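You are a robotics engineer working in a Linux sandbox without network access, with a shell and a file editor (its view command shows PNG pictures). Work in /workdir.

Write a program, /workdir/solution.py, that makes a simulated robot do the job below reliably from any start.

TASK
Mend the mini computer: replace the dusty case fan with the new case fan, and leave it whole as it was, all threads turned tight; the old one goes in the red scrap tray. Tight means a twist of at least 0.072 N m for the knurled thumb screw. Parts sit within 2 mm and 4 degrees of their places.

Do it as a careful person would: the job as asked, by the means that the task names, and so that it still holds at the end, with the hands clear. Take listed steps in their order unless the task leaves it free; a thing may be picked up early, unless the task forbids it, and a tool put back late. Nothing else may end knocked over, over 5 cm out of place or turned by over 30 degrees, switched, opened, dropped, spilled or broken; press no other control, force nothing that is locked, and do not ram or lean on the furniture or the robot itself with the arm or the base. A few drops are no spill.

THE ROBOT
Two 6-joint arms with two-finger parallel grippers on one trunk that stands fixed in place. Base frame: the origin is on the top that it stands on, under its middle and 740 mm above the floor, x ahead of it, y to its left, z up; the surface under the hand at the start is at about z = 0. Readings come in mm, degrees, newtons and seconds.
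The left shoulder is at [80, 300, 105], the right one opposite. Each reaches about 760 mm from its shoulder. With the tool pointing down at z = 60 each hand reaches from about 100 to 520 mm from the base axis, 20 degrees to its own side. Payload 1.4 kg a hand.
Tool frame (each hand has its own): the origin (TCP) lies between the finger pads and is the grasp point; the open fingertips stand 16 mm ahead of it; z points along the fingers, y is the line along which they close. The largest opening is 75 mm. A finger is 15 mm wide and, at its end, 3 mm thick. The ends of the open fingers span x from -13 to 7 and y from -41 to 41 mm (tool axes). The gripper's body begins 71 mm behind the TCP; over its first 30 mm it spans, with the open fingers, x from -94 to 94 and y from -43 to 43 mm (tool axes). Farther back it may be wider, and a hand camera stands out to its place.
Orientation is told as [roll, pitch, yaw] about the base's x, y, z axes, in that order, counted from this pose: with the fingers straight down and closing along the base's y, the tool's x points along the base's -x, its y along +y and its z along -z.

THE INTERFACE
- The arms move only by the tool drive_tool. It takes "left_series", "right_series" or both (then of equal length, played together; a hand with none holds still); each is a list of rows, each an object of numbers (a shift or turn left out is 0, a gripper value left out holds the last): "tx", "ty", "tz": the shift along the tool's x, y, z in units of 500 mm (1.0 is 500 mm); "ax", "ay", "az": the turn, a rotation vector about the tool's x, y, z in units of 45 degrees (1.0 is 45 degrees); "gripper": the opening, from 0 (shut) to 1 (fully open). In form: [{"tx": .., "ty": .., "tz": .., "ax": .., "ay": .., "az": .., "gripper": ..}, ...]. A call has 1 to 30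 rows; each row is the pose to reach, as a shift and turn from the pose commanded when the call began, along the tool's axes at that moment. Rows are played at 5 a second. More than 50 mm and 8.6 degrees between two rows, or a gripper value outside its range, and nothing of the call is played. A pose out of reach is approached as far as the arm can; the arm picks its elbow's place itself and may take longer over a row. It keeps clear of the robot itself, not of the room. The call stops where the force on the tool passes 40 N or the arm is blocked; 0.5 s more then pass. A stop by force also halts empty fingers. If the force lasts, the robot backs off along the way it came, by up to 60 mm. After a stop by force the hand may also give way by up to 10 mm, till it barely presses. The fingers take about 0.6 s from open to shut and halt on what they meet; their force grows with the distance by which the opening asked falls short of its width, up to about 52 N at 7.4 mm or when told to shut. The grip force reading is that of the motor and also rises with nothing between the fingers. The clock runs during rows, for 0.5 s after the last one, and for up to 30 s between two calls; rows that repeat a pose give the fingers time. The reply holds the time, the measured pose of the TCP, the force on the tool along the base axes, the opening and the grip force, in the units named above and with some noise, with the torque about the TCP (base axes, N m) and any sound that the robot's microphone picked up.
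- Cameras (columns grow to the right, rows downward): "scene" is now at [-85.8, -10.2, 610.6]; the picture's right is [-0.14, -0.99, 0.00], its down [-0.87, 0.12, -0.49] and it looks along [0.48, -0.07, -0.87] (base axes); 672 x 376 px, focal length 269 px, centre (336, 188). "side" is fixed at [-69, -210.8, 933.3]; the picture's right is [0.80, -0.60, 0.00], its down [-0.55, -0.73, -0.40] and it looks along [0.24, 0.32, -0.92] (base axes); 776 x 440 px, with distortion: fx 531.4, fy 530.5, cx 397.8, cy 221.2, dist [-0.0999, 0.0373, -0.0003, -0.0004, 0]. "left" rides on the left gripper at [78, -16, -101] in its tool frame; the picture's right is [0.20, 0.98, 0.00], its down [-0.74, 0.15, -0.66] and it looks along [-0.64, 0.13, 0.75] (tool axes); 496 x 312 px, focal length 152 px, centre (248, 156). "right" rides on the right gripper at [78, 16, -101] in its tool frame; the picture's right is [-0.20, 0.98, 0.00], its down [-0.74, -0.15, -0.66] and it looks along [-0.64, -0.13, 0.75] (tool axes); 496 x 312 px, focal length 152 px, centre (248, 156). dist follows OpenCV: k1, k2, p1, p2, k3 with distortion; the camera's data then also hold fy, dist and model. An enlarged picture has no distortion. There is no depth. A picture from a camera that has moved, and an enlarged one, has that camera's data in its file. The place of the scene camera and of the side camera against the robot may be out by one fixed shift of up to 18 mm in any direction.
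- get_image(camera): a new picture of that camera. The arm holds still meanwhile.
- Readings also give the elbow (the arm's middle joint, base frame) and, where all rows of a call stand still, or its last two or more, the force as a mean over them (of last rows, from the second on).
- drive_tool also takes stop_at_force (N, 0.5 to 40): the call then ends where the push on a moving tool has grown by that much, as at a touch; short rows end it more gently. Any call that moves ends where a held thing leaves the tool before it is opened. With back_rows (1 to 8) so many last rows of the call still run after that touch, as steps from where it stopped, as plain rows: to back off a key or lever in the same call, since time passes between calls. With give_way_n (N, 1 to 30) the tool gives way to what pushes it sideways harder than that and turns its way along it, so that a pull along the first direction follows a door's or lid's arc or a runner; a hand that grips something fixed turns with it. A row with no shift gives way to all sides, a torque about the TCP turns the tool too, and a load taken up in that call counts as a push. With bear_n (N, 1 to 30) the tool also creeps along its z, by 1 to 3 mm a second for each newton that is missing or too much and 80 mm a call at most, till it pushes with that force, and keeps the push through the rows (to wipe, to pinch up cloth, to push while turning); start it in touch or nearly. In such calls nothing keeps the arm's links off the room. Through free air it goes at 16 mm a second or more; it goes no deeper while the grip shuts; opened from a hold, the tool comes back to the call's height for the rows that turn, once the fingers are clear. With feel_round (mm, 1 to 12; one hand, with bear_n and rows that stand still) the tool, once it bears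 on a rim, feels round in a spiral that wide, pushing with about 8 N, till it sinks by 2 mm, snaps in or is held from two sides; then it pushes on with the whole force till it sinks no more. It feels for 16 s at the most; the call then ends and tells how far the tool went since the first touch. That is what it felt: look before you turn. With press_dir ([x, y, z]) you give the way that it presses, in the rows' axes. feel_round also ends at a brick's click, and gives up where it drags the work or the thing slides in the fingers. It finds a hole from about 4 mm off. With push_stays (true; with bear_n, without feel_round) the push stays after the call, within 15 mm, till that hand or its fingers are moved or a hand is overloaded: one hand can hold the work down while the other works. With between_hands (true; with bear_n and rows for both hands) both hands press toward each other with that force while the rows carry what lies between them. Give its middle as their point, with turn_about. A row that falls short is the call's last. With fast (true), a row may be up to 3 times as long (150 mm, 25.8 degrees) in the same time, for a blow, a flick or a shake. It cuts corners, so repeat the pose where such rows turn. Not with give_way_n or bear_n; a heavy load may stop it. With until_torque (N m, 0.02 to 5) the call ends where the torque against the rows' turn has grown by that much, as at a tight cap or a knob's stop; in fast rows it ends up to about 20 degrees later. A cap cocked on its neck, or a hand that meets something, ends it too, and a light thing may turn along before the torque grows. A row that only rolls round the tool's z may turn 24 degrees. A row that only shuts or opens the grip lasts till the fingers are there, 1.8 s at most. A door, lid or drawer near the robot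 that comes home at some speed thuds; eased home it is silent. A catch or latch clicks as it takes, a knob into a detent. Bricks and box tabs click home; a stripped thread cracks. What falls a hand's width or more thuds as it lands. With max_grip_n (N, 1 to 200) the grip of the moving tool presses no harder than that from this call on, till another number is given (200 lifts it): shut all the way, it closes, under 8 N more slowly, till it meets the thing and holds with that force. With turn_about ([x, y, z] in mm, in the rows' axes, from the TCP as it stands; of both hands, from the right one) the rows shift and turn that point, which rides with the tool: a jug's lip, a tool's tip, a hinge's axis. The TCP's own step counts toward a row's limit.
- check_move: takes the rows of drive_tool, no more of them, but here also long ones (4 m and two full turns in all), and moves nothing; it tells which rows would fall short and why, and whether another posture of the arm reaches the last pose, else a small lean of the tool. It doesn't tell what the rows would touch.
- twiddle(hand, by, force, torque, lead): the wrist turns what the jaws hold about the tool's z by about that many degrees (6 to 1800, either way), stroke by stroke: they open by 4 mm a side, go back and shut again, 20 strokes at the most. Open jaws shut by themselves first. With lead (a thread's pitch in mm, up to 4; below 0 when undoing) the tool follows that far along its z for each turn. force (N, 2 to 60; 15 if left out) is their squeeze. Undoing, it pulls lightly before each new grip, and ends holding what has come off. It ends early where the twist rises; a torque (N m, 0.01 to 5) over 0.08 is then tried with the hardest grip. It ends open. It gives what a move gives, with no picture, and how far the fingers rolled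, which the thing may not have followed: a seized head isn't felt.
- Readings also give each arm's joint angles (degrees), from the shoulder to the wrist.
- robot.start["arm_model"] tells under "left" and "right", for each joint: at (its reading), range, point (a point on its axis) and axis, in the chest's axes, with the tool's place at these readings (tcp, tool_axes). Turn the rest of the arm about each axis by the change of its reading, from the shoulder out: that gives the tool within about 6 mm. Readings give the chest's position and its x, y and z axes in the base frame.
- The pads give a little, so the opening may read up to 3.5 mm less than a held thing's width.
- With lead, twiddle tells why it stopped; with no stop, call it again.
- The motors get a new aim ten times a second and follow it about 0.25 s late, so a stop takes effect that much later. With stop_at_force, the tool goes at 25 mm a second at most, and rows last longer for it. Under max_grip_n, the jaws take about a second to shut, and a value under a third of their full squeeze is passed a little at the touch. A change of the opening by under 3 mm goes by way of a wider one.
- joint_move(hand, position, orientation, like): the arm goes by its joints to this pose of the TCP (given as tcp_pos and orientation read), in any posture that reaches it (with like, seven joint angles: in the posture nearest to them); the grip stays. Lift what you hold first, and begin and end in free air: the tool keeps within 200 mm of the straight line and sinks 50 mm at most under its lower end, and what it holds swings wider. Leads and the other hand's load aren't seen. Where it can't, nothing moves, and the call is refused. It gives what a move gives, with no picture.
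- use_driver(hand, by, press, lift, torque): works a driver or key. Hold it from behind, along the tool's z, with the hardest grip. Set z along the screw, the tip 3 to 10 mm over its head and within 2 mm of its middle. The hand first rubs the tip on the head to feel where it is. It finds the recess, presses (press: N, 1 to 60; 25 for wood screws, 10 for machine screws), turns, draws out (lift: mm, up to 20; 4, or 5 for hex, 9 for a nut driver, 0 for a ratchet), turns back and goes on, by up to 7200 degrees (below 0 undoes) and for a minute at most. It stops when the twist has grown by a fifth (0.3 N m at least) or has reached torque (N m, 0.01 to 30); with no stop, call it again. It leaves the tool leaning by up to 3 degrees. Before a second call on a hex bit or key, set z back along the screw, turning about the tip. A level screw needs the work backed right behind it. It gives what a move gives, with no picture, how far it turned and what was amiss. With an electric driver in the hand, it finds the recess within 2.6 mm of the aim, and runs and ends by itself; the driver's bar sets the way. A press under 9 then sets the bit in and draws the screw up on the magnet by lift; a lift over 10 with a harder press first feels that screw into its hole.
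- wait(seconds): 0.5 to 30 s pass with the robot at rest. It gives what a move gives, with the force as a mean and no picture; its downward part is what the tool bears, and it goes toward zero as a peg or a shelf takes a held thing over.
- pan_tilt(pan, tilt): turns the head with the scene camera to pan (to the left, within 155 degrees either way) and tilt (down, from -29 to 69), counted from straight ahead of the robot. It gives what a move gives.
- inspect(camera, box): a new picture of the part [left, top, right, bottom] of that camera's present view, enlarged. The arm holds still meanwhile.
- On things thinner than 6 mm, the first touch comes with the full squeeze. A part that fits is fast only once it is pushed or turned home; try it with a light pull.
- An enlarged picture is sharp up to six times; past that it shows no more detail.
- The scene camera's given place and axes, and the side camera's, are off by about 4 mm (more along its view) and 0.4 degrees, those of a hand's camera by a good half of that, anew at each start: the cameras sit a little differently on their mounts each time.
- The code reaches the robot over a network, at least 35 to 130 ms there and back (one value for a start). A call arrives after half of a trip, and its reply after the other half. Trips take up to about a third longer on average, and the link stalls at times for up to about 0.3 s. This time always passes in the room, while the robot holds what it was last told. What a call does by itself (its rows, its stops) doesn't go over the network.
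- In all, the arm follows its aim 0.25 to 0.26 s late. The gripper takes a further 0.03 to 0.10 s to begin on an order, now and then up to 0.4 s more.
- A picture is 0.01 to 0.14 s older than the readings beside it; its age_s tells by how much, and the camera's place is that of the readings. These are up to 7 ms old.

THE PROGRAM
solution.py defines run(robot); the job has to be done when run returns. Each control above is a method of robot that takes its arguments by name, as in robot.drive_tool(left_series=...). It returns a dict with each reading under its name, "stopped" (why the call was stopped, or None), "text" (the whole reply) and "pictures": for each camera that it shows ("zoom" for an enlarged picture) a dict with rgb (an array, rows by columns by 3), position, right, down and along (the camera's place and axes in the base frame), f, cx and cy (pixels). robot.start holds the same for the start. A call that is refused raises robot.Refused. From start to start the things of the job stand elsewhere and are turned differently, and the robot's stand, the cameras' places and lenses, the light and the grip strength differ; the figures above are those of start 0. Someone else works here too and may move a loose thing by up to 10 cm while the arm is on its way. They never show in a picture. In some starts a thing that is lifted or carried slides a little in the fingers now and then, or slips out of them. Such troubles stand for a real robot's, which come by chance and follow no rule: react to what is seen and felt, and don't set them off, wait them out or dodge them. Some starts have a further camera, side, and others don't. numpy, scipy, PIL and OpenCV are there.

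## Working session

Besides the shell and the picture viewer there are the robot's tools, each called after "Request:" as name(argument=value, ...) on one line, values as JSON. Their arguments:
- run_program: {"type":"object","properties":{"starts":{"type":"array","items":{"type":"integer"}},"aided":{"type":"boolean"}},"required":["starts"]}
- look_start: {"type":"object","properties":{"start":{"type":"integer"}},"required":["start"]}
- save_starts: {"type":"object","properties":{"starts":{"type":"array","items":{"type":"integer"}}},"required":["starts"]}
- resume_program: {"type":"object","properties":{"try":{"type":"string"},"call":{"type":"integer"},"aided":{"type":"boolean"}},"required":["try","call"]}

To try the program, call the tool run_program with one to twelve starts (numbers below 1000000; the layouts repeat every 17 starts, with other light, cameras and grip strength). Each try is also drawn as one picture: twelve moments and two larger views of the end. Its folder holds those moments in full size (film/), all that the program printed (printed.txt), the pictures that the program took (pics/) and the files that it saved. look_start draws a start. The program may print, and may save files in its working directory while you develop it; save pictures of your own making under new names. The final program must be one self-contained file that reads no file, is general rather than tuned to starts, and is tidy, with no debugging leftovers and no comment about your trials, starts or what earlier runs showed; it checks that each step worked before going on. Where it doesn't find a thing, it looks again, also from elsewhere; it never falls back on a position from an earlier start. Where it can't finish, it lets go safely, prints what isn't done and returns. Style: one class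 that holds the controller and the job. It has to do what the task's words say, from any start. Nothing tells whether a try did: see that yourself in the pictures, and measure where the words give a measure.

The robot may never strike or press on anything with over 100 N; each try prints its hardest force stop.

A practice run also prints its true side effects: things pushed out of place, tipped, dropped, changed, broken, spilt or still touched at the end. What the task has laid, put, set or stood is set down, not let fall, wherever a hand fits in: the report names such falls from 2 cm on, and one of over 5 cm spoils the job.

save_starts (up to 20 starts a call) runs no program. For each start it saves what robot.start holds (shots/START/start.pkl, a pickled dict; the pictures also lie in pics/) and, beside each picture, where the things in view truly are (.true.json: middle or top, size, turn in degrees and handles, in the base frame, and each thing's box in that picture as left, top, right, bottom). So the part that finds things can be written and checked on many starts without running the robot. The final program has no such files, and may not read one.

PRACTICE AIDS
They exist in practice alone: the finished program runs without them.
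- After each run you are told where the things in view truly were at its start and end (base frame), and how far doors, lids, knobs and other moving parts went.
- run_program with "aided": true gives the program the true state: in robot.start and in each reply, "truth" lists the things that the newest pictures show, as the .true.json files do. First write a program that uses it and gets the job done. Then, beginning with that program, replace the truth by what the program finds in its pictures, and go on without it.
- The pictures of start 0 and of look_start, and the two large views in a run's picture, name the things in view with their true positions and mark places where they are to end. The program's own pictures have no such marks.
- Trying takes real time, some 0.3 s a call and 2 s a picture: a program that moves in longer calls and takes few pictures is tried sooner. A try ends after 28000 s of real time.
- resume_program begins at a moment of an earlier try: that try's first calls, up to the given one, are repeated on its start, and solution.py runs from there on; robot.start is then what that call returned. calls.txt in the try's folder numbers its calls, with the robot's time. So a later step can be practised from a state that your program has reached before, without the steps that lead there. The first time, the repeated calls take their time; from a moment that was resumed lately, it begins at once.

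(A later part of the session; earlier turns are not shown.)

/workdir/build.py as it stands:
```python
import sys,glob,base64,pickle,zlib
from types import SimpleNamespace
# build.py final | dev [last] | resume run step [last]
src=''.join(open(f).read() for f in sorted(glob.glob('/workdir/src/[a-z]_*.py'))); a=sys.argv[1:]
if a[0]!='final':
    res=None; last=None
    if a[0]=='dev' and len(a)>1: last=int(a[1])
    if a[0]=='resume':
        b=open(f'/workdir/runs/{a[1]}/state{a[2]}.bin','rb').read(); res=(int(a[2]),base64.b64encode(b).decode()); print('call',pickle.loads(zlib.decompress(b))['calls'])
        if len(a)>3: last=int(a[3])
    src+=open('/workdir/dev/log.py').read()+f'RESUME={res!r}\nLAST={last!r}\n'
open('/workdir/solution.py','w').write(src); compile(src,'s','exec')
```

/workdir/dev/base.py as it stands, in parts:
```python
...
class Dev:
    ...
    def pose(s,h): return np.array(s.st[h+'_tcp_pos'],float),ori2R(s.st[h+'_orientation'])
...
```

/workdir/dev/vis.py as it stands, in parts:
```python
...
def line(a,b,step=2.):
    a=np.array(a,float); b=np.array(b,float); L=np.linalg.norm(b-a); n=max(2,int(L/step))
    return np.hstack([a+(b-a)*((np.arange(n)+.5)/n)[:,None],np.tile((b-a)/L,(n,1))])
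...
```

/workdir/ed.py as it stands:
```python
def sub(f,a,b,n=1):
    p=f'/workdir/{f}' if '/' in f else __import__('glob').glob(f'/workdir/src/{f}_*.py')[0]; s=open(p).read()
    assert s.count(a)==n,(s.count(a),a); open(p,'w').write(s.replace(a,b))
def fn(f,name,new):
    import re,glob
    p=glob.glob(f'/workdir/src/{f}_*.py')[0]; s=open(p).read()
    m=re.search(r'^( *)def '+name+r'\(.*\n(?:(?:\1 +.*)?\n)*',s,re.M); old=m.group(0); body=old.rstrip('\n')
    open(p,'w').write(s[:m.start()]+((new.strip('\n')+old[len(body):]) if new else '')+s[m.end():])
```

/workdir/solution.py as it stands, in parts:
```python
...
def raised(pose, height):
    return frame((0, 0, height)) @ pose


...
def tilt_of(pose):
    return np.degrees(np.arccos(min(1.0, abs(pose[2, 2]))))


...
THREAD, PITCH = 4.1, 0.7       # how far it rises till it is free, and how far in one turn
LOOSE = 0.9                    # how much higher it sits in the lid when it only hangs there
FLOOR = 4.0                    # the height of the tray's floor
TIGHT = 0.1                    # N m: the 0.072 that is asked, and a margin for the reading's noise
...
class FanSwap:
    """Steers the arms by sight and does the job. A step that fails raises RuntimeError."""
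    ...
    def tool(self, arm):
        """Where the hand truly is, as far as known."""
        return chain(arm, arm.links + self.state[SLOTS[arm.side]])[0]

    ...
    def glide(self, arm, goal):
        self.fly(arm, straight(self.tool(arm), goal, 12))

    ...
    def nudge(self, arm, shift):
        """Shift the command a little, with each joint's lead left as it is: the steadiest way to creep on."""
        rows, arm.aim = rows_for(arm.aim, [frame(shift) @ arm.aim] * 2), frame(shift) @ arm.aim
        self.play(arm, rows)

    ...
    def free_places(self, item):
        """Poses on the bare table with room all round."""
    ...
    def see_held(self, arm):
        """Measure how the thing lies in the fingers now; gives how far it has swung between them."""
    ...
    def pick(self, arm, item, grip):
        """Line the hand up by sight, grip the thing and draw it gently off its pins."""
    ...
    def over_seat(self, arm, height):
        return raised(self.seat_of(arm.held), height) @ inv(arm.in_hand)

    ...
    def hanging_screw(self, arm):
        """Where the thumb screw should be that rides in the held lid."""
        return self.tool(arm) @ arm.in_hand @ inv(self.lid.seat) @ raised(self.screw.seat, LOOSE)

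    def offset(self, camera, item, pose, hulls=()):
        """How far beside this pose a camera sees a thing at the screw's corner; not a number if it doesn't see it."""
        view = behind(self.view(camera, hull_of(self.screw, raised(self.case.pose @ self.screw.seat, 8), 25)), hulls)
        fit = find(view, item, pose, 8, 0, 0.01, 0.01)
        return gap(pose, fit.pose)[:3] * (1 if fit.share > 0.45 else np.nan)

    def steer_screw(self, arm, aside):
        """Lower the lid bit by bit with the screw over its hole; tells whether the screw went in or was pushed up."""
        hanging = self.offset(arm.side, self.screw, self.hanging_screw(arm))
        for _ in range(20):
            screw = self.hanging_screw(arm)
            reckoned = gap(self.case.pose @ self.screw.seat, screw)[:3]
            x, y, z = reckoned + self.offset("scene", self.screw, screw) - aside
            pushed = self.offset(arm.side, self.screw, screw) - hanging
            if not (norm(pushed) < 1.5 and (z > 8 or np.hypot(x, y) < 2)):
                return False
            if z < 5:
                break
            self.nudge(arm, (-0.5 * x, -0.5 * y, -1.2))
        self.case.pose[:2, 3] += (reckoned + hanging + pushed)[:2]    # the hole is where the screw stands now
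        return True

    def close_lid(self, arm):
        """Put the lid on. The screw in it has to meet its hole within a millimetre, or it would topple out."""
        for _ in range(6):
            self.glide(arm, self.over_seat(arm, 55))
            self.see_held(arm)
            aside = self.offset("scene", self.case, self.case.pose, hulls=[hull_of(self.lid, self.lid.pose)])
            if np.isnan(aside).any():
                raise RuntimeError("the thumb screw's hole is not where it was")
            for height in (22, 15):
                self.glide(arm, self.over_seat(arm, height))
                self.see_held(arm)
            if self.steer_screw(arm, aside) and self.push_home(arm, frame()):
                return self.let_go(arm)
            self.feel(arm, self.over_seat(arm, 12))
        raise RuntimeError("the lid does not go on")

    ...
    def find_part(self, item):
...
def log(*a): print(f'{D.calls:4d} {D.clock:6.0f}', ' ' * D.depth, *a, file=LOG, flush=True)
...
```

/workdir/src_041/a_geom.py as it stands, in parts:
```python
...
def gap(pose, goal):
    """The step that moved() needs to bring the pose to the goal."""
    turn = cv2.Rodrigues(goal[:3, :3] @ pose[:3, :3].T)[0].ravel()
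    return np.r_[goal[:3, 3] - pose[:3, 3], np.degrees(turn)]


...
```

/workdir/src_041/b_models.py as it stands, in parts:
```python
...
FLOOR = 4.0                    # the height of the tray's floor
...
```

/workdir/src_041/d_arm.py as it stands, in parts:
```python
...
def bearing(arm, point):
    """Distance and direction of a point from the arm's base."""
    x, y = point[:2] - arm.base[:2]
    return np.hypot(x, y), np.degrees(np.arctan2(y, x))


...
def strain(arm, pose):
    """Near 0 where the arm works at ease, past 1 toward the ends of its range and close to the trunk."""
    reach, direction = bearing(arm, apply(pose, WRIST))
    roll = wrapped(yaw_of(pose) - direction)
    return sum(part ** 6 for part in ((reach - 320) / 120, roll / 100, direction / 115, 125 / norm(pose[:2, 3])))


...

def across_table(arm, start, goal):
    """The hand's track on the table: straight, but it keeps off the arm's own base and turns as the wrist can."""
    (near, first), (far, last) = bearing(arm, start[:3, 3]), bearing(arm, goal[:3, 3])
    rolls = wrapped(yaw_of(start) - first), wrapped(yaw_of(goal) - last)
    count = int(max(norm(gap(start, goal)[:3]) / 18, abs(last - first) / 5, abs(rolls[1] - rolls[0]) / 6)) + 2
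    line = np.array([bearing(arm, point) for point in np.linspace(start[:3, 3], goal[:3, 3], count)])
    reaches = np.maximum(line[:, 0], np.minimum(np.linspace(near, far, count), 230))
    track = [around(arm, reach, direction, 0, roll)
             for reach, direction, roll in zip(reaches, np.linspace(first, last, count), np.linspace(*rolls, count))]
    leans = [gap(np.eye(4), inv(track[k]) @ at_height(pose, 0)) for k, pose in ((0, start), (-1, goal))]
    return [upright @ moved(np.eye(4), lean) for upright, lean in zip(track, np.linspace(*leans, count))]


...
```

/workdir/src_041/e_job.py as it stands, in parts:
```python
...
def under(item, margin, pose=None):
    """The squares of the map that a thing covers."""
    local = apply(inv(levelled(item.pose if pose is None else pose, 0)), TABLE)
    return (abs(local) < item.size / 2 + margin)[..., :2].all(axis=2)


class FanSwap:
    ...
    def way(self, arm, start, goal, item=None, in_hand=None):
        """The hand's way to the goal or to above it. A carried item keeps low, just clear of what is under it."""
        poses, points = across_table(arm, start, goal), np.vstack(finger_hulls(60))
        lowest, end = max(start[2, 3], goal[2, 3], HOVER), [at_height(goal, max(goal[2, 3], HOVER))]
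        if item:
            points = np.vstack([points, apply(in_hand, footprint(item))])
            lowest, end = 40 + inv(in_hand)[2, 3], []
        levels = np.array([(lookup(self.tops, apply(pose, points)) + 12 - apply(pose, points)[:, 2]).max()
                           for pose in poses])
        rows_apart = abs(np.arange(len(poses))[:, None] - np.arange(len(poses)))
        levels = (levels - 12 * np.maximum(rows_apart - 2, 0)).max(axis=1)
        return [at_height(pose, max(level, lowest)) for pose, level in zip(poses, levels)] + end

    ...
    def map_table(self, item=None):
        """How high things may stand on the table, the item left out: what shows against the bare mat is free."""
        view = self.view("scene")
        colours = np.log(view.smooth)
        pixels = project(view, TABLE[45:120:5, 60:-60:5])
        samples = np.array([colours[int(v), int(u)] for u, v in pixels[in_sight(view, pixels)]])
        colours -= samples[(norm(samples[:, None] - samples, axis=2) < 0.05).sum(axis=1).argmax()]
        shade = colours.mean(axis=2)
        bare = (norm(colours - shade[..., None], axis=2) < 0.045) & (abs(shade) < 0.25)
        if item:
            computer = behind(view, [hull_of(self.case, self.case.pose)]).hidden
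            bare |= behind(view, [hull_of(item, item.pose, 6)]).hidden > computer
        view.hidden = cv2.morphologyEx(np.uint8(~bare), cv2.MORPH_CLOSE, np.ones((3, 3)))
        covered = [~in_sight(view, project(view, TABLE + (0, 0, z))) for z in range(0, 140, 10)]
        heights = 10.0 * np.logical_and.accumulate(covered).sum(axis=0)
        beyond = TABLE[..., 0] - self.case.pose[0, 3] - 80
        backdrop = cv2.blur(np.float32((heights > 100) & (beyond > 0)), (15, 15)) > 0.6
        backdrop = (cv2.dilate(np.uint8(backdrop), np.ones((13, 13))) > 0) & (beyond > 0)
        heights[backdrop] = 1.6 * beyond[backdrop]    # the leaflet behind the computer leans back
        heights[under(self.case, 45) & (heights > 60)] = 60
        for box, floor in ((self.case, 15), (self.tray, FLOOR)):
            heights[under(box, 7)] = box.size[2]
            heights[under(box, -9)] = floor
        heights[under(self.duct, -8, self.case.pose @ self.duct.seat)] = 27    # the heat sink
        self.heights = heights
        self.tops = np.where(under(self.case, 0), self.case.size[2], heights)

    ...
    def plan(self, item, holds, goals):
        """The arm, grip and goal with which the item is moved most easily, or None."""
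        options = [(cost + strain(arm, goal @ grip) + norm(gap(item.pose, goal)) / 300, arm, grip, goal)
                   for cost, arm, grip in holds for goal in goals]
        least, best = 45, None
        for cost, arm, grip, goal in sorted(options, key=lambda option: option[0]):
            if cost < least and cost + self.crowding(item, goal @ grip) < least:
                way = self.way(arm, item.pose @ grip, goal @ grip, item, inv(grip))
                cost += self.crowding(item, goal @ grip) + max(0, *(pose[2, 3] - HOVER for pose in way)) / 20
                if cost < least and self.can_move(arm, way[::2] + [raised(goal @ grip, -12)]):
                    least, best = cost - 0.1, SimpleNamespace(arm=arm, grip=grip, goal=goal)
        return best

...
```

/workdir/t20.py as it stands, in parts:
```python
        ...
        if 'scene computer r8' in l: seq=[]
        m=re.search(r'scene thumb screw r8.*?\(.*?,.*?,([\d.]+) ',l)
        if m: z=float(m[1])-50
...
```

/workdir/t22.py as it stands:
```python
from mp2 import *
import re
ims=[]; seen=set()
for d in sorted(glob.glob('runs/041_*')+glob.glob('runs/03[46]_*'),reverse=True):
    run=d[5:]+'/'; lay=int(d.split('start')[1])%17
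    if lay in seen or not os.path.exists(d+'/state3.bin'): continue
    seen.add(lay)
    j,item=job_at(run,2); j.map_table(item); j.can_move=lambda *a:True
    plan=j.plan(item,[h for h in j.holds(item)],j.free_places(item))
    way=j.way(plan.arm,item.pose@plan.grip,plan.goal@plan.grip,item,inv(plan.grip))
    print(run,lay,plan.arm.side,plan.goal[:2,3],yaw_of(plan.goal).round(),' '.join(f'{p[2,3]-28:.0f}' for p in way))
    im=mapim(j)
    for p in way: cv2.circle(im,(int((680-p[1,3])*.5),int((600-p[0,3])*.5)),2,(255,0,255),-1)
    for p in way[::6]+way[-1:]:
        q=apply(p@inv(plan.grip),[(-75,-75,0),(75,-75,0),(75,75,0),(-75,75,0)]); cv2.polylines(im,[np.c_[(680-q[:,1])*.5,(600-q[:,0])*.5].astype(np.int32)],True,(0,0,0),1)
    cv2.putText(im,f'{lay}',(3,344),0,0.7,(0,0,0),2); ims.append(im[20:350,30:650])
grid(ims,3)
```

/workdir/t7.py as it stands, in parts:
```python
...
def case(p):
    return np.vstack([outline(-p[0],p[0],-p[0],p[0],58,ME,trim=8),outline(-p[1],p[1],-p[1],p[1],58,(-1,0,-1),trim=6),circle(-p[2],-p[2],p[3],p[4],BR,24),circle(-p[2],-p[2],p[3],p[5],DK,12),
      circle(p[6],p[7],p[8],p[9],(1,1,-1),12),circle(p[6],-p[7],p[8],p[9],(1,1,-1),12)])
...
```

```bash
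cd /workdir && python - <<'E'
from ed import *
sub('d','''def across_table(arm, start, goal):
    """The hand's track on the table: straight, but it keeps off the arm's own base and turns as the wrist can."""
''','''def across_table(arm, start, goal, berth):
    """The hand's track on the table: straight, but it gives the arm's base this berth and turns as the wrist can."""
''')
sub('d','''    line = np.array([bearing(arm, point) for point in np.linspace(start[:3, 3], goal[:3, 3], count)])
    reaches = np.maximum(line[:, 0], np.minimum(np.linspace(near, far, count), 230))
''','''    parts = np.linspace(0, 1, count)
    sines = parts * np.sinc(parts * (last - first) / 180)
    on_line = sines[-1] / (sines[::-1] / near + sines / far)
    reaches = np.maximum(on_line, np.minimum(np.linspace(near, far, count), berth))
''')
sub('e','''across_table(arm, start, goal), np.vstack''','''across_table(arm, start, goal, 185 if item else 230), np.vstack''')
sub('e','''        heights[under(self.case, 45) & (heights > 60)] = 60
        for box, floor in ((self.case, 15), (self.tray, FLOOR)):
            heights[under(box, 7)] = box.size[2]
''','''        for box, floor in ((self.tray, FLOOR), (self.case, 15)):
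            rim = box.size[2]
            heights[under(box, 7) | under(box, 0.8 * rim) & (heights > rim)] = rim
''')
sub('e','''strain(arm, goal @ grip) + norm(gap(item.pose, goal)) / 300''','''strain(arm, goal @ grip) + abs(gap(item.pose, goal)).sum() / 300''')
E
python t22.py
```

```text
041_start59/ 8 right [ 264. -296.] -0.0 70 70 70 70 70 70 70 70 58 46 42 42 42 42 42 42 42 42 42 42 42 42 40
041_start56/ 5 right [ 312. -456.] -0.0 70 70 70 70 70 70 70 70 70 70 70 58 54 54 54 61 61 61 61 61 61 49 42
041_start54/ 3 right [ 264. -344.] -0.0 70 70 70 70 70 70 70 70 58 46 42 42 42 42 42 42 42 42 42 42 42 42 42
041_start119/ 0 right [ 264. -344.] -0.0 70 70 70 70 70 70 70 70 58 46 42 42 42 42 42 42 42 42 42 42 42 42
041_start118/ 16 right [ 264. -344.] -0.0 70 70 70 70 70 70 70 70 58 46 42 42 42 42 42 42 42 42 42 42 42 42 40
041_start117/ 15 right [ 248. -392.] -0.0 70 70 70 70 70 70 70 70 70 58 57 57 57 63 63 63 63 63 57 57 57 45
041_start116/ 14 right [ 280. -392.] -0.0 70 70 70 70 70 70 70 70 70 74 74 80 80 86 86 93 99 99 106 106 106 106 106
041_start112/ 10 right [ 264. -344.] -0.0 70 70 70 70 70 70 70 70 58 46 42 42 42 42 42 42 42 42 42 42 42 42 40
041_start111/ 9 right [ 264. -360.] -0.0 70 70 70 70 70 70 70 70 58 46 42 42 42 42 42 42 42 42 42 42 42 42 40
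036_start41/ 7 left [296. 344.] -0.0 70 70 70 70 70 70 70 70 70 70 70 70 70 58
036_start40/ 6 right [ 264. -392.] -0.0 70 70 70 70 70 70 70 70 70 58 46 42 42 42 42 42 42 42 42 42 42 42 42
036_start38/ 4 left [248. 216.] -0.0 70 70 70 70 70 70 70 70 70 70 70 70
036_start36/ 2 right [ 280. -280.] -0.0 70 70 70 70 70 70 70 70 70 58 46 42 42 42 42 42 42 42 42
036_start35/ 1 right [ 264. -344.] -0.0 70 70 70 70 70 70 70 70 58 46 42 42 42 42 42 42 42 42 42 42 42 40
034_start30/ 13 right [ 280. -456.] -0.0 70 70 70 70 70 70 70 70 70 70 70 58 46 42 42 42 42 42 42 42 42 42 42
034_start29/ 12 right [ 264. -344.] -0.0 70 70 70 70 70 70 70 70 58 46 42 42 42 42 42 42 42 42 42 42 42 40
034_start28/ 11 right [ 280. -360.] -0.0 70 70 70 70 70 70 70 70 70 58 46 42 42 42 42 42 42 42 42 42 42 42 40
```

View /workdir/pics/m.png

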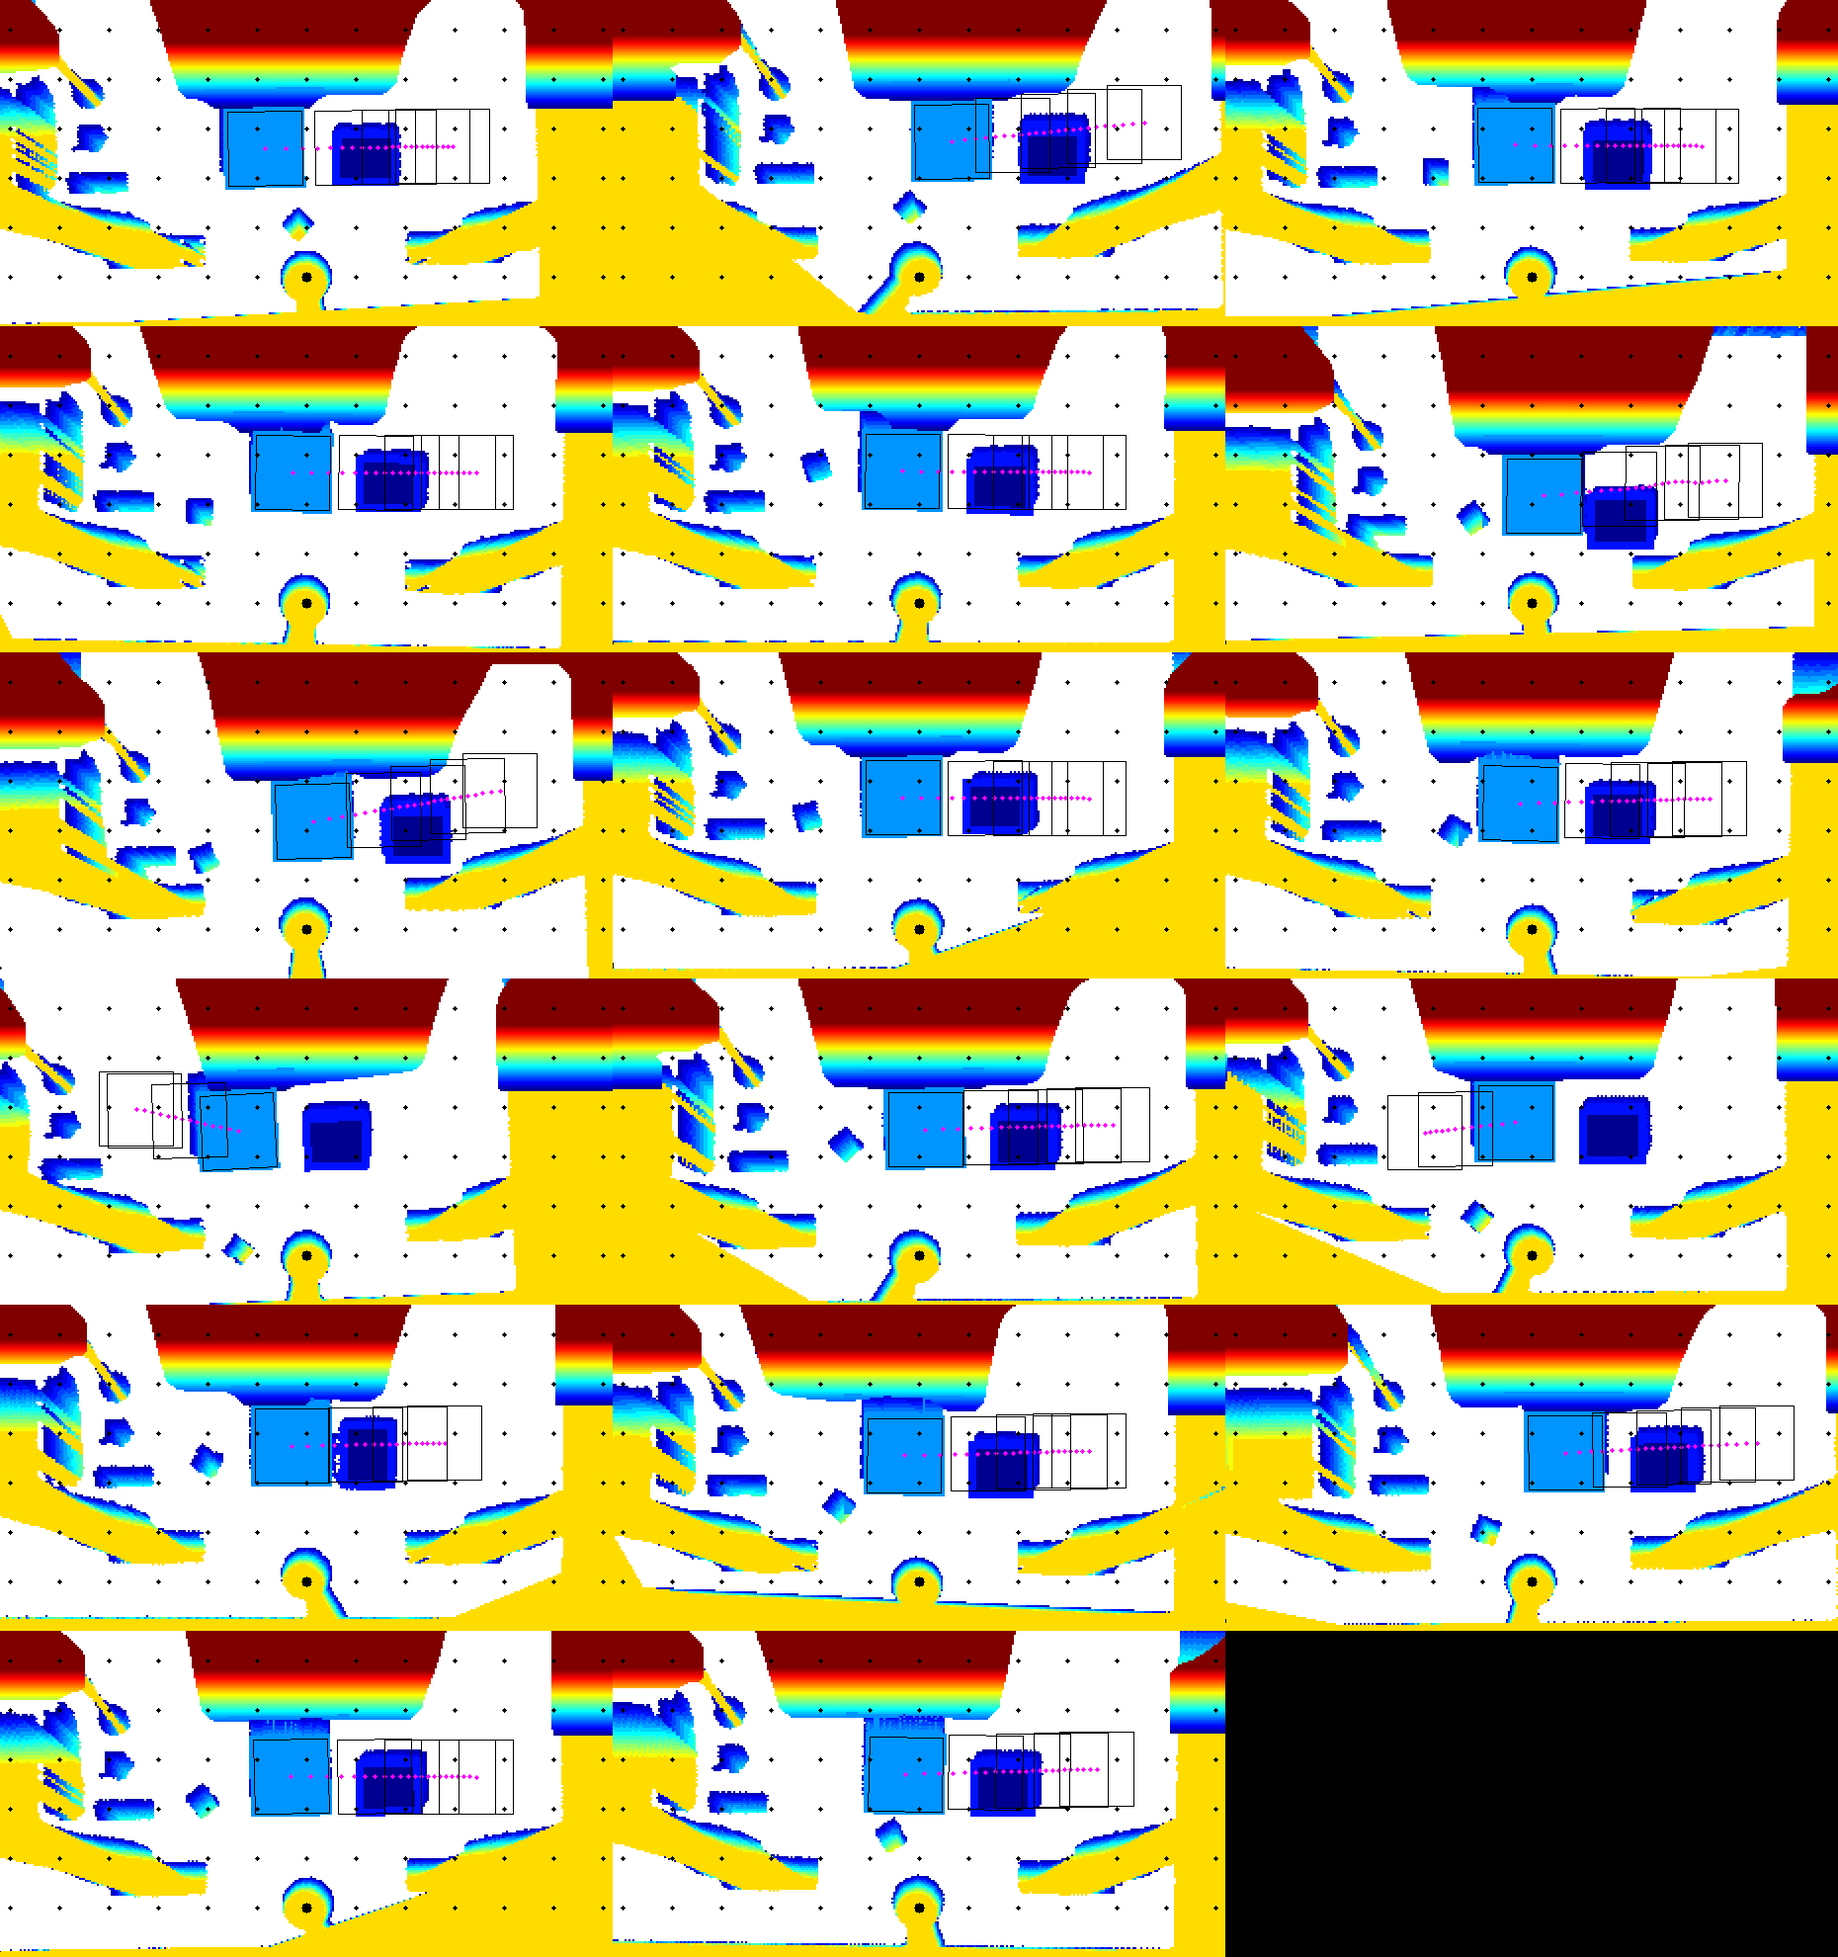

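```bash
cd /workdir && cat t19.py; python t19.py | cut -c1-230 | head -80
```

```text
from lib import *
import re
for d in sorted(glob.glob('runs/03[46]_*')+glob.glob('runs/04[1-9]_*')+glob.glob('runs/05*')):
    if len(sys.argv)>1 and not d[5:].startswith(sys.argv[1]): continue
    if not os.path.exists(d+'/log.txt') or '036_start40' in d: continue
    L=open(d+'/log.txt').read().split('\n'); R=None; out=[]; start=0
    for i,l in enumerate(L):
        if re.search(r'scene computer r8',l): start=int(l.split()[0])
        if 'steer_screw ->' in l:
            R=R or loadviews(d[5:]+'/'); n=int(l.split()[0])
            H=[r for r in R if start<r.n<=n and r.name=='thumb screw' and r.pose[2,3]<400]; h=H[-1]
            p=(h.fit-h.guess)[:2,3]-(H[0].fit-H[0].guess)[:2,3]; ray=h.guess[:3,3]+(0,0,24)-h.pose[:3,3]; s=ray[:2]/-ray[2]
            rise=p@s/(s@s); side=(s[0]*p[1]-s[1]*p[0])/norm(s)
            t=re.search(r'lid\[.*?, .*?, (\d+)\].*screw\[.*?, .*?, (-?\d+)\]y-?\d+(t\d+)?',L[i+1])
            out.append(f"{l.split()[-1][0]} z{H[-2].guess[2,3]-50:.1f}>{h.guess[2,3]-50:.1f} r{rise:.1f} s{side:.1f} "+(f"[{int(t[1])-63},{int(t[2])-63}{t[3] or ''}]" if t else '?'))
    if out: print(d[5:].replace('start',''),f'cot{norm(s):.1f}',' | '.join(out[:9]))
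034_19 cot0.8 F z8.6>8.0 r1.7 s-1.7 [5,8t5] | T z6.0>5.1 r-0.4 s0.3 [2,4]
034_21 cot0.4 F z7.4>6.4 r3.2 s0.9 [5,8t1] | F z6.5>4.9 r3.5 s0.6 [4,6t1] | T z5.2>4.2 r1.4 s-0.2 [3,4]
034_23 cot0.8 T z4.4>3.7 r1.3 s0.7 [2,4]
034_24 cot0.4 F z7.0>5.2 r4.9 s0.9 [4,8] | T z5.6>4.7 r-0.1 s0.1 [2,4]
034_25 cot0.7 T z5.6>2.9 r1.7 s0.4 [2,4]
034_26 cot0.7 T z6.1>4.4 r-0.4 s0.5 [2,4]
034_28 cot0.7 F z8.5>7.8 r1.0 s1.6 [6,8t5] | T z7.6>6.3 r-0.1 s0.1 [3,4]
034_29 cot0.7 T z5.3>4.0 r1.3 s0.3 [2,4]
034_30 cot0.7 T z6.1>4.9 r-0.0 s-0.5 [3,4]
034_31 cot0.7 F z9.2>6.9 r-7.2 s1.5 [4,7t25] | F z10.1>9.3 r-2.4 s0.3 [7,8t4] | T z5.9>4.8 r0.5 s0.3 [2,4]
034_32 cot0.8 T z5.4>4.6 r1.1 s0.3 [2,4]
036_36 cot0.4 T z6.4>4.2 r1.0 s0.7 [3,4]
036_37 cot0.4 T z7.5>4.6 r0.9 s-0.3 [4,4]
036_38 cot0.5 T z5.6>4.2 r1.5 s0.3 [3,4]
036_39 cot0.5 T z6.6>5.0 r2.6 s-0.2 [2,4]
036_42 cot0.5 T z6.3>5.0 r0.7 s-1.1 [6,4]
036_43 cot0.8 F z8.8>8.0 r-0.1 s-1.7 [7,8t7] | T z5.6>3.7 r0.3 s0.5 [2,4]
036_48 cot0.7 T z7.1>4.8 r0.1 s0.1 [3,4]
041_100 cot0.8 F z8.8>7.5 r2.8 s-0.5 [4,8t2] | T z5.6>4.2 r0.4 s0.4 [1,4]
041_101 cot0.8 T z5.9>5.2 r0.6 s-0.3 [2,4]
041_107 cot0.8 T z5.7>4.8 r0.7 s0.8 [2,4]
041_111 cot0.7 T z6.0>4.2 r-0.1 s0.4 [3,4]
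041_112 cot0.4 F z16.5>16.5 r-0.4 s-0.7 [14,-795t90] | F z15.9>15.9 r0.1 s-0.4 [14,-795t90] | F z15.6>15.6 r4.3 s13.5 [14,-795t90] | F z15.7>15.7 r2.5 s8.2 [14,-795t90] | F z15.7>15.7 r4.3 s12.2 [13,-795t90] | F z15.9>15.9 r-0.1 s
041_116 cot0.8 F z8.0>7.6 r1.6 s-1.8 [4,8t6] | T z6.4>4.7 r1.1 s0.4 [2,4]
041_117 cot0.7 F z8.4>6.7 r3.7 s0.4 [4,8t2] | T z5.9>4.1 r0.8 s-0.2 [2,4]
041_118 cot0.8 F z6.5>3.8 r-8.7 s2.3 [1,7t24] | T z6.9>5.1 r0.4 s0.3 [2,4]
041_119 cot0.8 T z6.1>5.1 r0.1 s0.2 [2,4]
041_54 cot0.8 T z5.9>5.3 r1.2 s0.2 [2,4]
041_56 cot0.8 T z6.1>4.7 r1.4 s-0.2 [2,4]
041_59 cot0.7 F z6.5>2.8 r4.7 s1.1 [0,4] | F z6.7>6.7 r0.0 s-0.0 [12,5t5] | F z9.3>6.5 r11.3 s-0.3 [11,7t29] | F z8.1>8.1 r0.3 s-0.6 [13,8t30] | F z8.3>8.3 r-0.4 s-0.2 [13,8t30] | F z7.2>6.0 r-10.0 s1.0 [10,5t30] | F z9.1>7.7 r-4.
```

```bash
cd /workdir && W=230 ./L 041_start59/ | awk '/STEP 9/,/STEP 10/' | grep -vE "learn|check" | sed -E 's/hits [0-9]+\/[0-9]+ //; s/ [0-9.]+s$//; s/thumb screw r8/scr/; s/TRUTH.*(lid\[.*)/TRUTH \1/; s/; (dusty|tray).*//; s/^([0-9]+) [0-9]+ fit [0-9]+/\1/; s/ -?0\. -?0\. -?0\. -?0\.\]/]/' | head -150
```

```text
 643 962 STEP 9 fit the lid
 643 962 BUILD_IN lid 
 643 962 SURVEY 
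 646 974 fit 646 scene lid r9 share 0.97 (250.3,-295.7,-1.3 y0.2 t0.2) d [-0. 0. -0.2 -0. -0. -0.]
 647 974 fit 647 scene computer r9 share 0.95 (257.2,84.1,0.9 y1.1 t0.3) d [-1.1 -0.2 0.8 -0.1 0.3 0.1]
 648 974 fit 648 scene scrap tray r9 share 0.97 (232.8,-114.7,7.3 y0.7 t1.8) d [0. 0. -0. -0.5 1.7 -0.]
 649 974 misfit -> [381.01,54.90]
 660 974 plan -> [right,(0.0,0.0,28.0 y-0.0 t0.0),(257.5,84.2,52.8 y1.1 t0.3)]
 664 992 fit 664 right computer r12 share 0.86 (258.3,85.0,-0.2 y1.1 t0.6) d [1.1 0.9 -1. -0.6 0.2 0.]
 664 992 PICK right lid (0.0,0.0,28.0 y-0.0 t0.0) 
 668 1002 fit 668 right lid r12 share 0.95 (247.8,-296.9,-2.9 y0.4 t0.9) d [-2.5 -1.2 -1.6 -0.4 0.6 0.1]
 669 1005 glide miss [-1.5 0.5 -0. 0.3 0.1 0.1]
 670 1005 fit 670 right lid r6 share 0.93 (247.0,-296.0,-2.7 y0.3 t0.8) d [-0.8 0.9 0.3 -0.1 -0.2 -0.1]
 673 1009 feel miss [0.2 0.3 -1.1 -0.1 0.1 -0.]
 676 1014 feel miss [1.2 0.2 -1.7 -0.1 -0. 0.]
 677 1014 fit 677 right lid r6 share 0.89 (247.9,-295.9,7.1 y0.4 t1.0) d [-0.4 -0.1 0. -0.1 0. 0.]
 677 1014 TRUTH lid[251,-299,20]y-91; screw[191,-357,21]y106
 679 1022 CLOSE_LID right 
 680 1024 glide miss [1.4 -0.3 -1.5 6.3 -3.4 -0.7]
 681 1024 fit 681 right lid r6 share 0.84 (261.1,87.8,105.8 y0.5 t6.3) d [-0.3 -0.1 0.3 -0.3 0.1 -0.]
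 682 1024 fit 682 scene computer r8 share 0.93 (258.0,83.6,-0.1 y1.0 t0.6) d [-0.3 -1.3 -0. 0. 0. -0.2]
 683 1027 glide miss [-0.5 -1.3 -1.7 1.6 -1.1 -0.2]
 684 1027 fit 684 right lid r6 share 0.93 (258.9,84.9,71.7 y1.0 t1.6) d [0.4 0. -0.4 0.2 -0. 0.]
 685 1029 glide miss [1.2 1.5 -0.5 1.4 -0.9 -0.1]
 686 1029 fit 686 right lid r6 share 0.91 (259.6,87.6,66.8 y1.1 t0.9) d [-0.4 -0. 0.3 -0.1 0.1 0.1]
 687 1029 fit 687 right scr share 0.87 (200.7,28.6,64.3 y1.1 t0.9) d [-1.1 1.1]
 688 1029 fit 688 scene scr share 0.91 (200.4,27.6,64.3 y1.1 t0.9) d [-1.5 0.2]
 689 1029 fit 689 right scr share 0.87 (200.7,28.6,64.3 y1.1 t0.9) d [-1.1 1.1]
 689 1029 NUDGE right [-0.02,-1.83,-1.20] 
 691 1031 fit 691 scene scr share 0.85 (197.5,23.2,61.0 y1.1 t0.4) d [-1.4 0.3]
 692 1031 fit 692 right scr share 0.83 (197.9,23.9,61.0 y1.1 t0.4) d [-1.1 1.1]
 692 1031 NUDGE right [1.43,0.41,-1.20] 
 694 1033 fit 694 scene scr share 0.84 (197.6,23.1,61.4 y1.3 t0.2) d [-2. -0.3]
 695 1033 fit 695 right scr share 0.78 (198.5,24.5,61.4 y1.3 t0.2) d [-1.1 1.1]
 695 1033 NUDGE right [1.39,0.45,-1.20] 
 697 1035 fit 697 scene scr share 0.87 (199.3,24.9,62.4 y1.3 t0.3) d [-1.5 0.1]
 698 1035 fit 698 right scr share 0.82 (199.8,25.8,62.4 y1.3 t0.3) d [-1.1 1.1]
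 698 1035 NUDGE right [0.51,-0.46,-1.20] 
 700 1037 fit 700 scene scr share 0.85 (199.3,23.5,60.2 y1.3 t0.2) d [-1.3 0.4]
 701 1037 fit 701 right scr share 0.80 (199.5,24.2,60.2 y1.3 t0.2) d [-1.1 1.1]
 701 1037 NUDGE right [0.52,0.24,-1.20] 
 703 1038 fit 703 scene scr share 0.89 (199.6,23.9,59.9 y1.3 t0.2) d [-1.4 0.1]
 704 1038 fit 704 right scr share 0.79 (200.0,24.9,59.9 y1.3 t0.2) d [-1.1 1.1]
 704 1038 NUDGE right [0.35,0.06,-1.20] 
 706 1040 fit 706 scene scr share 0.88 (199.7,23.8,59.8 y1.3 t0.2) d [-1.5 -0.]
 707 1040 fit 707 right scr share 0.78 (200.1,24.9,59.8 y1.3 t0.2) d [-1.1 1.1]
 707 1040 NUDGE right [0.30,0.08,-1.20] 
 709 1042 fit 709 scene scr share 0.89 (200.1,24.1,59.3 y1.3 t0.2) d [-1.4 -0.1]
 710 1042 fit 710 right scr share 0.85 (200.4,25.3,59.3 y1.3 t0.2) d [-1.1 1.1]
 710 1042 NUDGE right [0.12,-0.07,-1.20] 
 712 1044 fit 712 scene scr share 0.88 (200.4,24.2,57.0 y1.3 t0.2) d [-1.2 0.2]
 713 1044 fit 713 right scr share 0.87 (200.4,25.1,57.0 y1.3 t0.2) d [-1.2 1.1]
 713 1044 NUDGE right [-0.01,-0.09,-1.20] 
 715 1046 fit 715 scene scr share 0.88 (199.9,23.9,56.5 y1.4 t0.2) d [-1.5 0.3]
 716 1046 fit 716 right scr share 0.79 (200.4,25.0,56.5 y1.4 t0.2) d [-1. 1.4]
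 716 1046 NUDGE right [0.20,0.06,-1.20] 
 718 1047 fit 718 scene scr share 0.88 (201.8,24.0,52.8 y1.4 t0.3) d [1.2 0.]
 719 1047 fit 719 right scr share 0.71 (201.5,21.9,52.8 y1.4 t0.3) d [0.9 -2.1]
 719 1047 steer_screw -> False
 719 1047 TRUTH lid[265,80,63]y-90; screw[206,21,67]y107
 721 1051 feel miss [-0.9 -0.8 -3. 0.5 -0.3 0.1]
 722 1053 glide miss [-1.4 -4. -0.8 5.9 -3. -0.7]
 723 1053 fit 723 right lid r6 share 0.83 (261.2,84.4,105.3 y1.0 t12.7) d [2.8 0.2 -1. 0.5 -8.5 -0.3]
 724 1053 fit 724 scene computer r8 share 0.90 (258.6,82.9,-0.1 y1.2 t0.6) d [0.3 -2. 0. -0. -0. 0.1]
 725 1056 glide miss [1.1 1.3 -0.3 6.2 -3.5 -1.5]
 726 1056 fit 726 right lid r6 share 0.95 (261.3,89.7,73.6 y-0.2 t6.6) d [0.1 -0. -0.1 0. -0.1 0.]
 727 1058 glide miss [0. -0.2 -1.8 5.1 -2.8 -1.3]
 728 1058 fit 728 right lid r6 share 0.97 (259.8,87.6,65.1 y-0.2 t5.1) d [0. -0. 0. -0. 0. -0.1]
 729 1058 fit 729 right scr share 0.87 (199.7,30.5,56.7 y-0.2 t5.1) d [-1. 1.2]
 730 1058 fit 730 scene scr share 0.89 (199.3,30.1,56.7 y-0.2 t5.1) d [-1.4 0.8]
 731 1058 fit 731 right scr share 0.89 (199.7,30.4,56.7 y-0.2 t5.1) d [-1. 1.2]
 731 1058 steer_screw -> False
 731 1058 TRUTH lid[266,82,75]y-91t5; screw[205,26,68]y109t5
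 732 1061 feel miss [-0.5 -0.2 1. 5. -2.7 -1.3]
 733 1063 glide miss [0.7 0.2 -2. 9.8 -5.2 -2.2]
 734 1063 fit 734 right lid r6 share 0.94 (261.5,90.1,105.2 y-0.7 t10.4) d [-0. -0. 0.1 -0. -0. 0.]
 735 1063 fit 735 scene computer r8 share 0.89 (258.6,83.1,-0.1 y1.3 t0.6) d [0.3 -1.8 -0. 0. 0. 0.1]
 736 1066 glide miss [-1.2 0. 1.1 6.2 -3.6 -1.6]
 737 1066 fit 737 right lid r6 share 0.97 (258.9,88.4,75.0 y-0.3 t6.5) d [-0. 0.]
 738 1068 glide miss [0.3 0.9 1.7 5.4 -3.3 -1.2]
 739 1068 fit 739 right lid r6 share 0.96 (260.3,88.9,68.6 y0.0 t5.8) d [0.1 0.]
 740 1068 fit 740 right scr share 0.87 (200.4,31.7,59.3 y0.0 t5.8) d [-1. 1.3]
 741 1068 fit 741 scene scr share 0.89 (200.5,31.4,59.3 y0.0 t5.8) d [-0.9 1.]
 742 1068 fit 742 right scr share 0.87 (200.4,31.7,59.3 y0.0 t5.8) d [-1. 1.3]
 742 1068 NUDGE right [0.18,-3.96,-1.20] 
 744 1071 fit 744 scene scr share 0.55 (198.9,17.3,56.5 y-0.2 t4.4) d [-0.6 -6.4]
 745 1071 fit 745 right scr share 0.43 (199.1,18.5,56.5 y-0.2 t4.4) d [-0.4 -5.2]
 745 1071 steer_screw -> False
 745 1071 TRUTH lid[265,77,74]y-91t4; screw[204,17,70]y110t29
 746 1073 feel miss [0.5 0.1 0.6 5. -2.8 -1.]
 747 1075 glide miss [0.6 0.8 0. 10.2 -5.3 -2.4]
 748 1075 fit 748 right lid r6 share 0.94 (261.5,91.0,107.3 y-0.9 t10.8) d [-0. 0. 0.1 -0. -0. -0.]
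 749 1075 fit 749 scene computer r8 share 0.90 (258.6,83.1,-0.1 y1.3 t0.6) d [0.3 -1.8 -0. 0. 0. 0.1]
 750 1078 glide miss [2.1 2.5 1.6 6.4 -3.5 -1.4]
 751 1078 fit 751 right lid r6 share 0.92 (262.2,91.0,75.5 y-0.1 t6.7) d [-0. 0. -0.1 0. 0.1 0.]
 752 1080 glide miss [-1. -0.6 -0.7 5. -2.7 -1.2]
 753 1080 fit 753 right lid r6 share 0.97 (258.7,87.2,66.2 y-0.0 t5.0) d [-0. -0.]
 754 1080 fit 754 right scr share 0.39 (199.8,23.8,58.1 y-0.0 t5.0) d [0.1 -4.9]
 755 1080 fit 755 scene scr share 0.57 (198.9,21.0,58.1 y-0.0 t5.0) d [-0.9 -7.7]
 756 1080 fit 756 right scr share 0.40 (199.3,23.6,58.1 y-0.0 t5.0) d [-0.5 -5.1]
 756 1080 steer_screw -> False
 756 1080 TRUTH lid[265,82,76]y-91t5; screw[205,22,71]y110t30
 757 1083 feel miss [-0.5 0. 1.1 5. -2.7 -1.]
 758 1085 glide miss [1.4 -0.9 -0.5 10. -5.4 -2.3]
 759 1085 fit 759 right lid r6 share 0.92 (262.4,89.2,106.7 y-0.8 t10.8) d [0. -0. 0. 0. -0.1 0.]
 760 1085 fit 760 scene computer r8 share 0.90 (258.6,83.1,-0.1 y1.3 t0.6) d [0.3 -1.8 -0. 0. 0. 0.1]
 761 1088 glide miss [0.7 2.1 0.7 6.4 -3.5 -1.5]
 762 1088 fit 762 right lid r6 share 0.95 (260.8,90.5,74.6 y-0.2 t6.6) d [0. -0. -0.1 0. 0. 0.]
 763 1090 glide miss [-1. -1. -0.3 5. -2.9 -1.3]
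 764 1090 fit 764 right lid r6 share 0.96 (258.8,86.9,66.6 y-0.1 t5.1) d [-0. 0.]
 765 1090 fit 765 right scr share 0.37 (199.5,23.4,58.3 y-0.1 t5.1) d [-0.3 -5.]
 766 1090 fit 766 scene scr share 0.56 (198.9,20.7,58.3 y-0.1 t5.1) d [-0.8 -7.8]
 767 1090 fit 767 right scr share 0.38 (199.3,23.6,58.3 y-0.1 t5.1) d [-0.4 -4.9]
 767 1090 steer_screw -> False
 767 1090 TRUTH lid[265,82,76]y-91t5; screw[205,21,71]y110t30
 768 1093 feel miss [0.6 1.2 -0.2 5. -2.9 -1.1]
 769 1095 glide miss [-1.8 -1.4 -0.2 9.9 -5.1 -2.5]
 770 1095 fit 770 right lid r6 share 0.95 (259.1,88.7,107.0 y-0.9 t10.5) d [-0. 0. 0. -0. -0.1 -0.]
 771 1095 fit 771 scene computer r8 share 0.89 (258.6,83.1,-0.1 y1.3 t0.6) d [0.3 -1.8 -0. 0. 0. 0.1]
 772 1098 glide miss [-0.5 -1.1 0.4 5.9 -3.2 -1.5]
 773 1098 fit 773 right lid r6 share 0.96 (259.4,87.1,74.2 y-0.2 t6.1) d [0. -0. -0.1 0. 0.1 -0.]
 774 1100 glide miss [1. 2.4 -0.2 5.7 -3.2 -1.3]
 775 1100 fit 775 right lid r6 share 0.90 (260.9,90.5,66.8 y0.0 t6.0) d [0. 0. 0. 0. 0. 0.1]
 776 1100 fit 776 right scr share 0.47 (201.3,27.1,57.2 y0.0 t6.0) d [-0.8 -5.]
 777 1100 fit 777 scene scr share 0.56 (201.9,24.7,57.2 y0.0 t6.0) d [-0.2 -7.4]
 778 1100 fit 778 right scr share 0.46 (201.3,27.1,57.2 y0.0 t6.0) d [-0.8 -5.]
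 778 1100 NUDGE right [-0.49,-0.61,-1.20] 
 780 1103 fit 780 scene scr share 0.57 (199.9,22.4,56.0 y0.1 t5.6) d [-1.5 -8.5]
 781 1103 fit 781 right scr share 0.36 (200.7,31.5,56.0 y0.1 t5.6) d [-0.7 0.7]
 781 1103 steer_screw -> False
 781 1103 TRUTH lid[266,82,73]y-91t5; screw[205,22,68]y110t30
 782 1105 feel miss [-0.1 -0.5 0.2 4.9 -2.9 -1.]
 782 1105 RAISED close_lid RuntimeError('the lid does not go on')
 782 1105 TRUTH lid[266,82,74]y-91t5; screw[206,22,69]y111t30
 787 1108 plan -> [right,(1.4,0.3,26.5 y-0.5 t8.5),(248.0,-296.0,0.0 y-0.0 t0.0)]
 789 1116 LOWER right (248.0,-296.0,0.0 y-0.0 t0.0) 
 797 1127 feel HELD [-3.8 0. 9.7 -0.1 1.1 0.1]
 797 1127 LET_GO right 
 800 1132 glide miss [-2. -0.3 0.3 -0.1 0.3 0.]
 800 1132 BUILD_IN lid 
 800 1132 SURVEY 
 803 1141 fit 803 scene lid r9 share 0.97 (250.6,-296.0,-1.5 y-0.4 t0.2) d [5.9 0.3 -1.7 -0. -0.8 -0.5]
 804 1141 fit 804 scene computer r9 share 0.95 (257.9,83.8,0.8 y1.6 t0.3) d [-0.4 -1.1 0.9 -0.1 0.3 0.4]
 805 1141 fit 805 scene scrap tray r9 share 0.97 (233.0,-114.5,7.2 y0.7 t1.8) d [0.3 0.1 -0.1 -0.5 1.7 0.]
 806 1141 misfit -> [382.56,54.95]
 817 1141 plan -> [right,(0.0,0.0,28.0 y-0.0 t0.0),(258.2,83.8,52.7 y1.6 t0.3)]
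 821 1159 fit 821 right computer r12 share 0.89 (258.6,84.1,-0.2 y1.6 t0.2) d [0.7 0.3 -0.9 -0.1 0.1 0.]
 821 1159 PICK right lid (0.0,0.0,28.0 y-0.0 t0.0) 
 825 1168 fit 825 right lid r12 share 0.94 (247.2,-297.1,-3.0 y-0.3 t0.9) d [-3.4 -1.2 -1.5 -0.4 0.6 0.1]
 826 1172 glide miss [0.5 1.6 -1.1 -0.1 0.4 0.1]
```

```bash
cd /workdir && grep -n "berth\|0.8 \* rim" src/*.py | head && python - <<'E'
from ed import *
sub('b','''FLOOR = 4.0 ''','''SAG = 1.4                      # how much lower than reckoned the soft arm carries the lid
FLOOR = 4.0 ''')
fn('e','steer_screw','''    def steer_screw(self, arm, aside):
        """Lower the lid bit by bit with the screw over its hole; tells whether the screw went in or was pushed up."""
        hanging = self.offset(arm.side, self.screw, self.hanging_screw(arm))
        if not norm(hanging) < 4:
            raise RuntimeError("the thumb screw does not hang upright in the lid")
        sight = gap(self.tool(arm) @ arm.mount, raised(self.hanging_screw(arm), 24))
        slant = norm(sight[:2] / sight[2])
        for _ in range(30):
            reckoned = gap(self.case.pose @ self.screw.seat, self.hanging_screw(arm))[:3] - (0, 0, SAG)
            screw = raised(self.hanging_screw(arm), max(THREAD - reckoned[2], 0))
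            x, y, z = reckoned + self.offset("scene", self.screw, raised(screw, -SAG)) - aside
            pushed = self.offset(arm.side, self.screw, screw) - hanging
            if not (norm(pushed) < 2.3 * slant and (z > self.screw.entry or np.hypot(x, y) < 2)):
                return False
            if z < THREAD:
                self.case.pose[:2, 3] += (reckoned + hanging + pushed)[:2]    # the hole is where the screw stands now
                return True
            astray = 0 < z - self.screw.entry < 2.5 and np.hypot(x, y) > 0.7
            self.nudge(arm, (-0.5 * x, -0.5 * y, -0.2 if astray else -1.2))
        return False
''')
sub('e','''                self.glide(arm, self.over_seat(arm, height))
                self.see_held(arm)
            if self.steer''','''                self.glide(arm, self.over_seat(arm, height))
                self.see_held(arm)
                if tilt_of(self.lid.pose) > height / 6:
                    raise RuntimeError("the lid hangs aslant in the fingers")
            if self.steer''')
sub('e','for height in (22, 15):','for height in (23, 17):')
E
cat > dev/exp_lid.py <<'E'

def _close(self):
    self.find_part(self.lid)
    holds = list(self.holds(self.lid))
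    plan = self.plan(self.lid, holds, self.free_places(self.lid))
    arm = plan.arm
    self.pick(arm, self.lid, plan.grip)
    steer = self.steer_screw; k = [0]
    OFF = [(0, 0), (0.7, 0), (0, 0), (-0.7, 0), (0, 0.7), (0, 0), (0, -0.7), (0, 0)]
    def st(arm, aside):
        off = OFF[k[0] % len(OFF)]; k[0] += 1
        log('AIM', off); steer(arm, aside + (*off, 0))
        if k[0] >= len(OFF): raise KeyboardInterrupt
        return False
    self.steer_screw = st
    for _ in range(2):
        try: self.close_lid(arm)
        except RuntimeError as e:
            print(e)
            if 'go on' not in str(e): raise KeyboardInterrupt
_steps = FanSwap.steps
FanSwap.steps = lambda s: _steps(s)[:2] + [('exp', lambda: _close(s))]
E
python build.py dev && python smoke.py 3 | tail -3; cat dev/exp_lid.py >> solution.py; awk 'length>120' src/*.py
```

```text
src/d_arm.py:93:def across_table(arm, start, goal, berth):
src/d_arm.py:94:    """The hand's track on the table: straight, but it gives the arm's base this berth and turns as the wrist can."""
src/d_arm.py:101:    reaches = np.maximum(on_line, np.minimum(np.linspace(near, far, count), berth))
src/e_job.py:316:            heights[under(box, 7) | under(box, 0.8 * rim) & (heights > rim)] = rim
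The thumb screw bears 0.00 N m.
Done.
```

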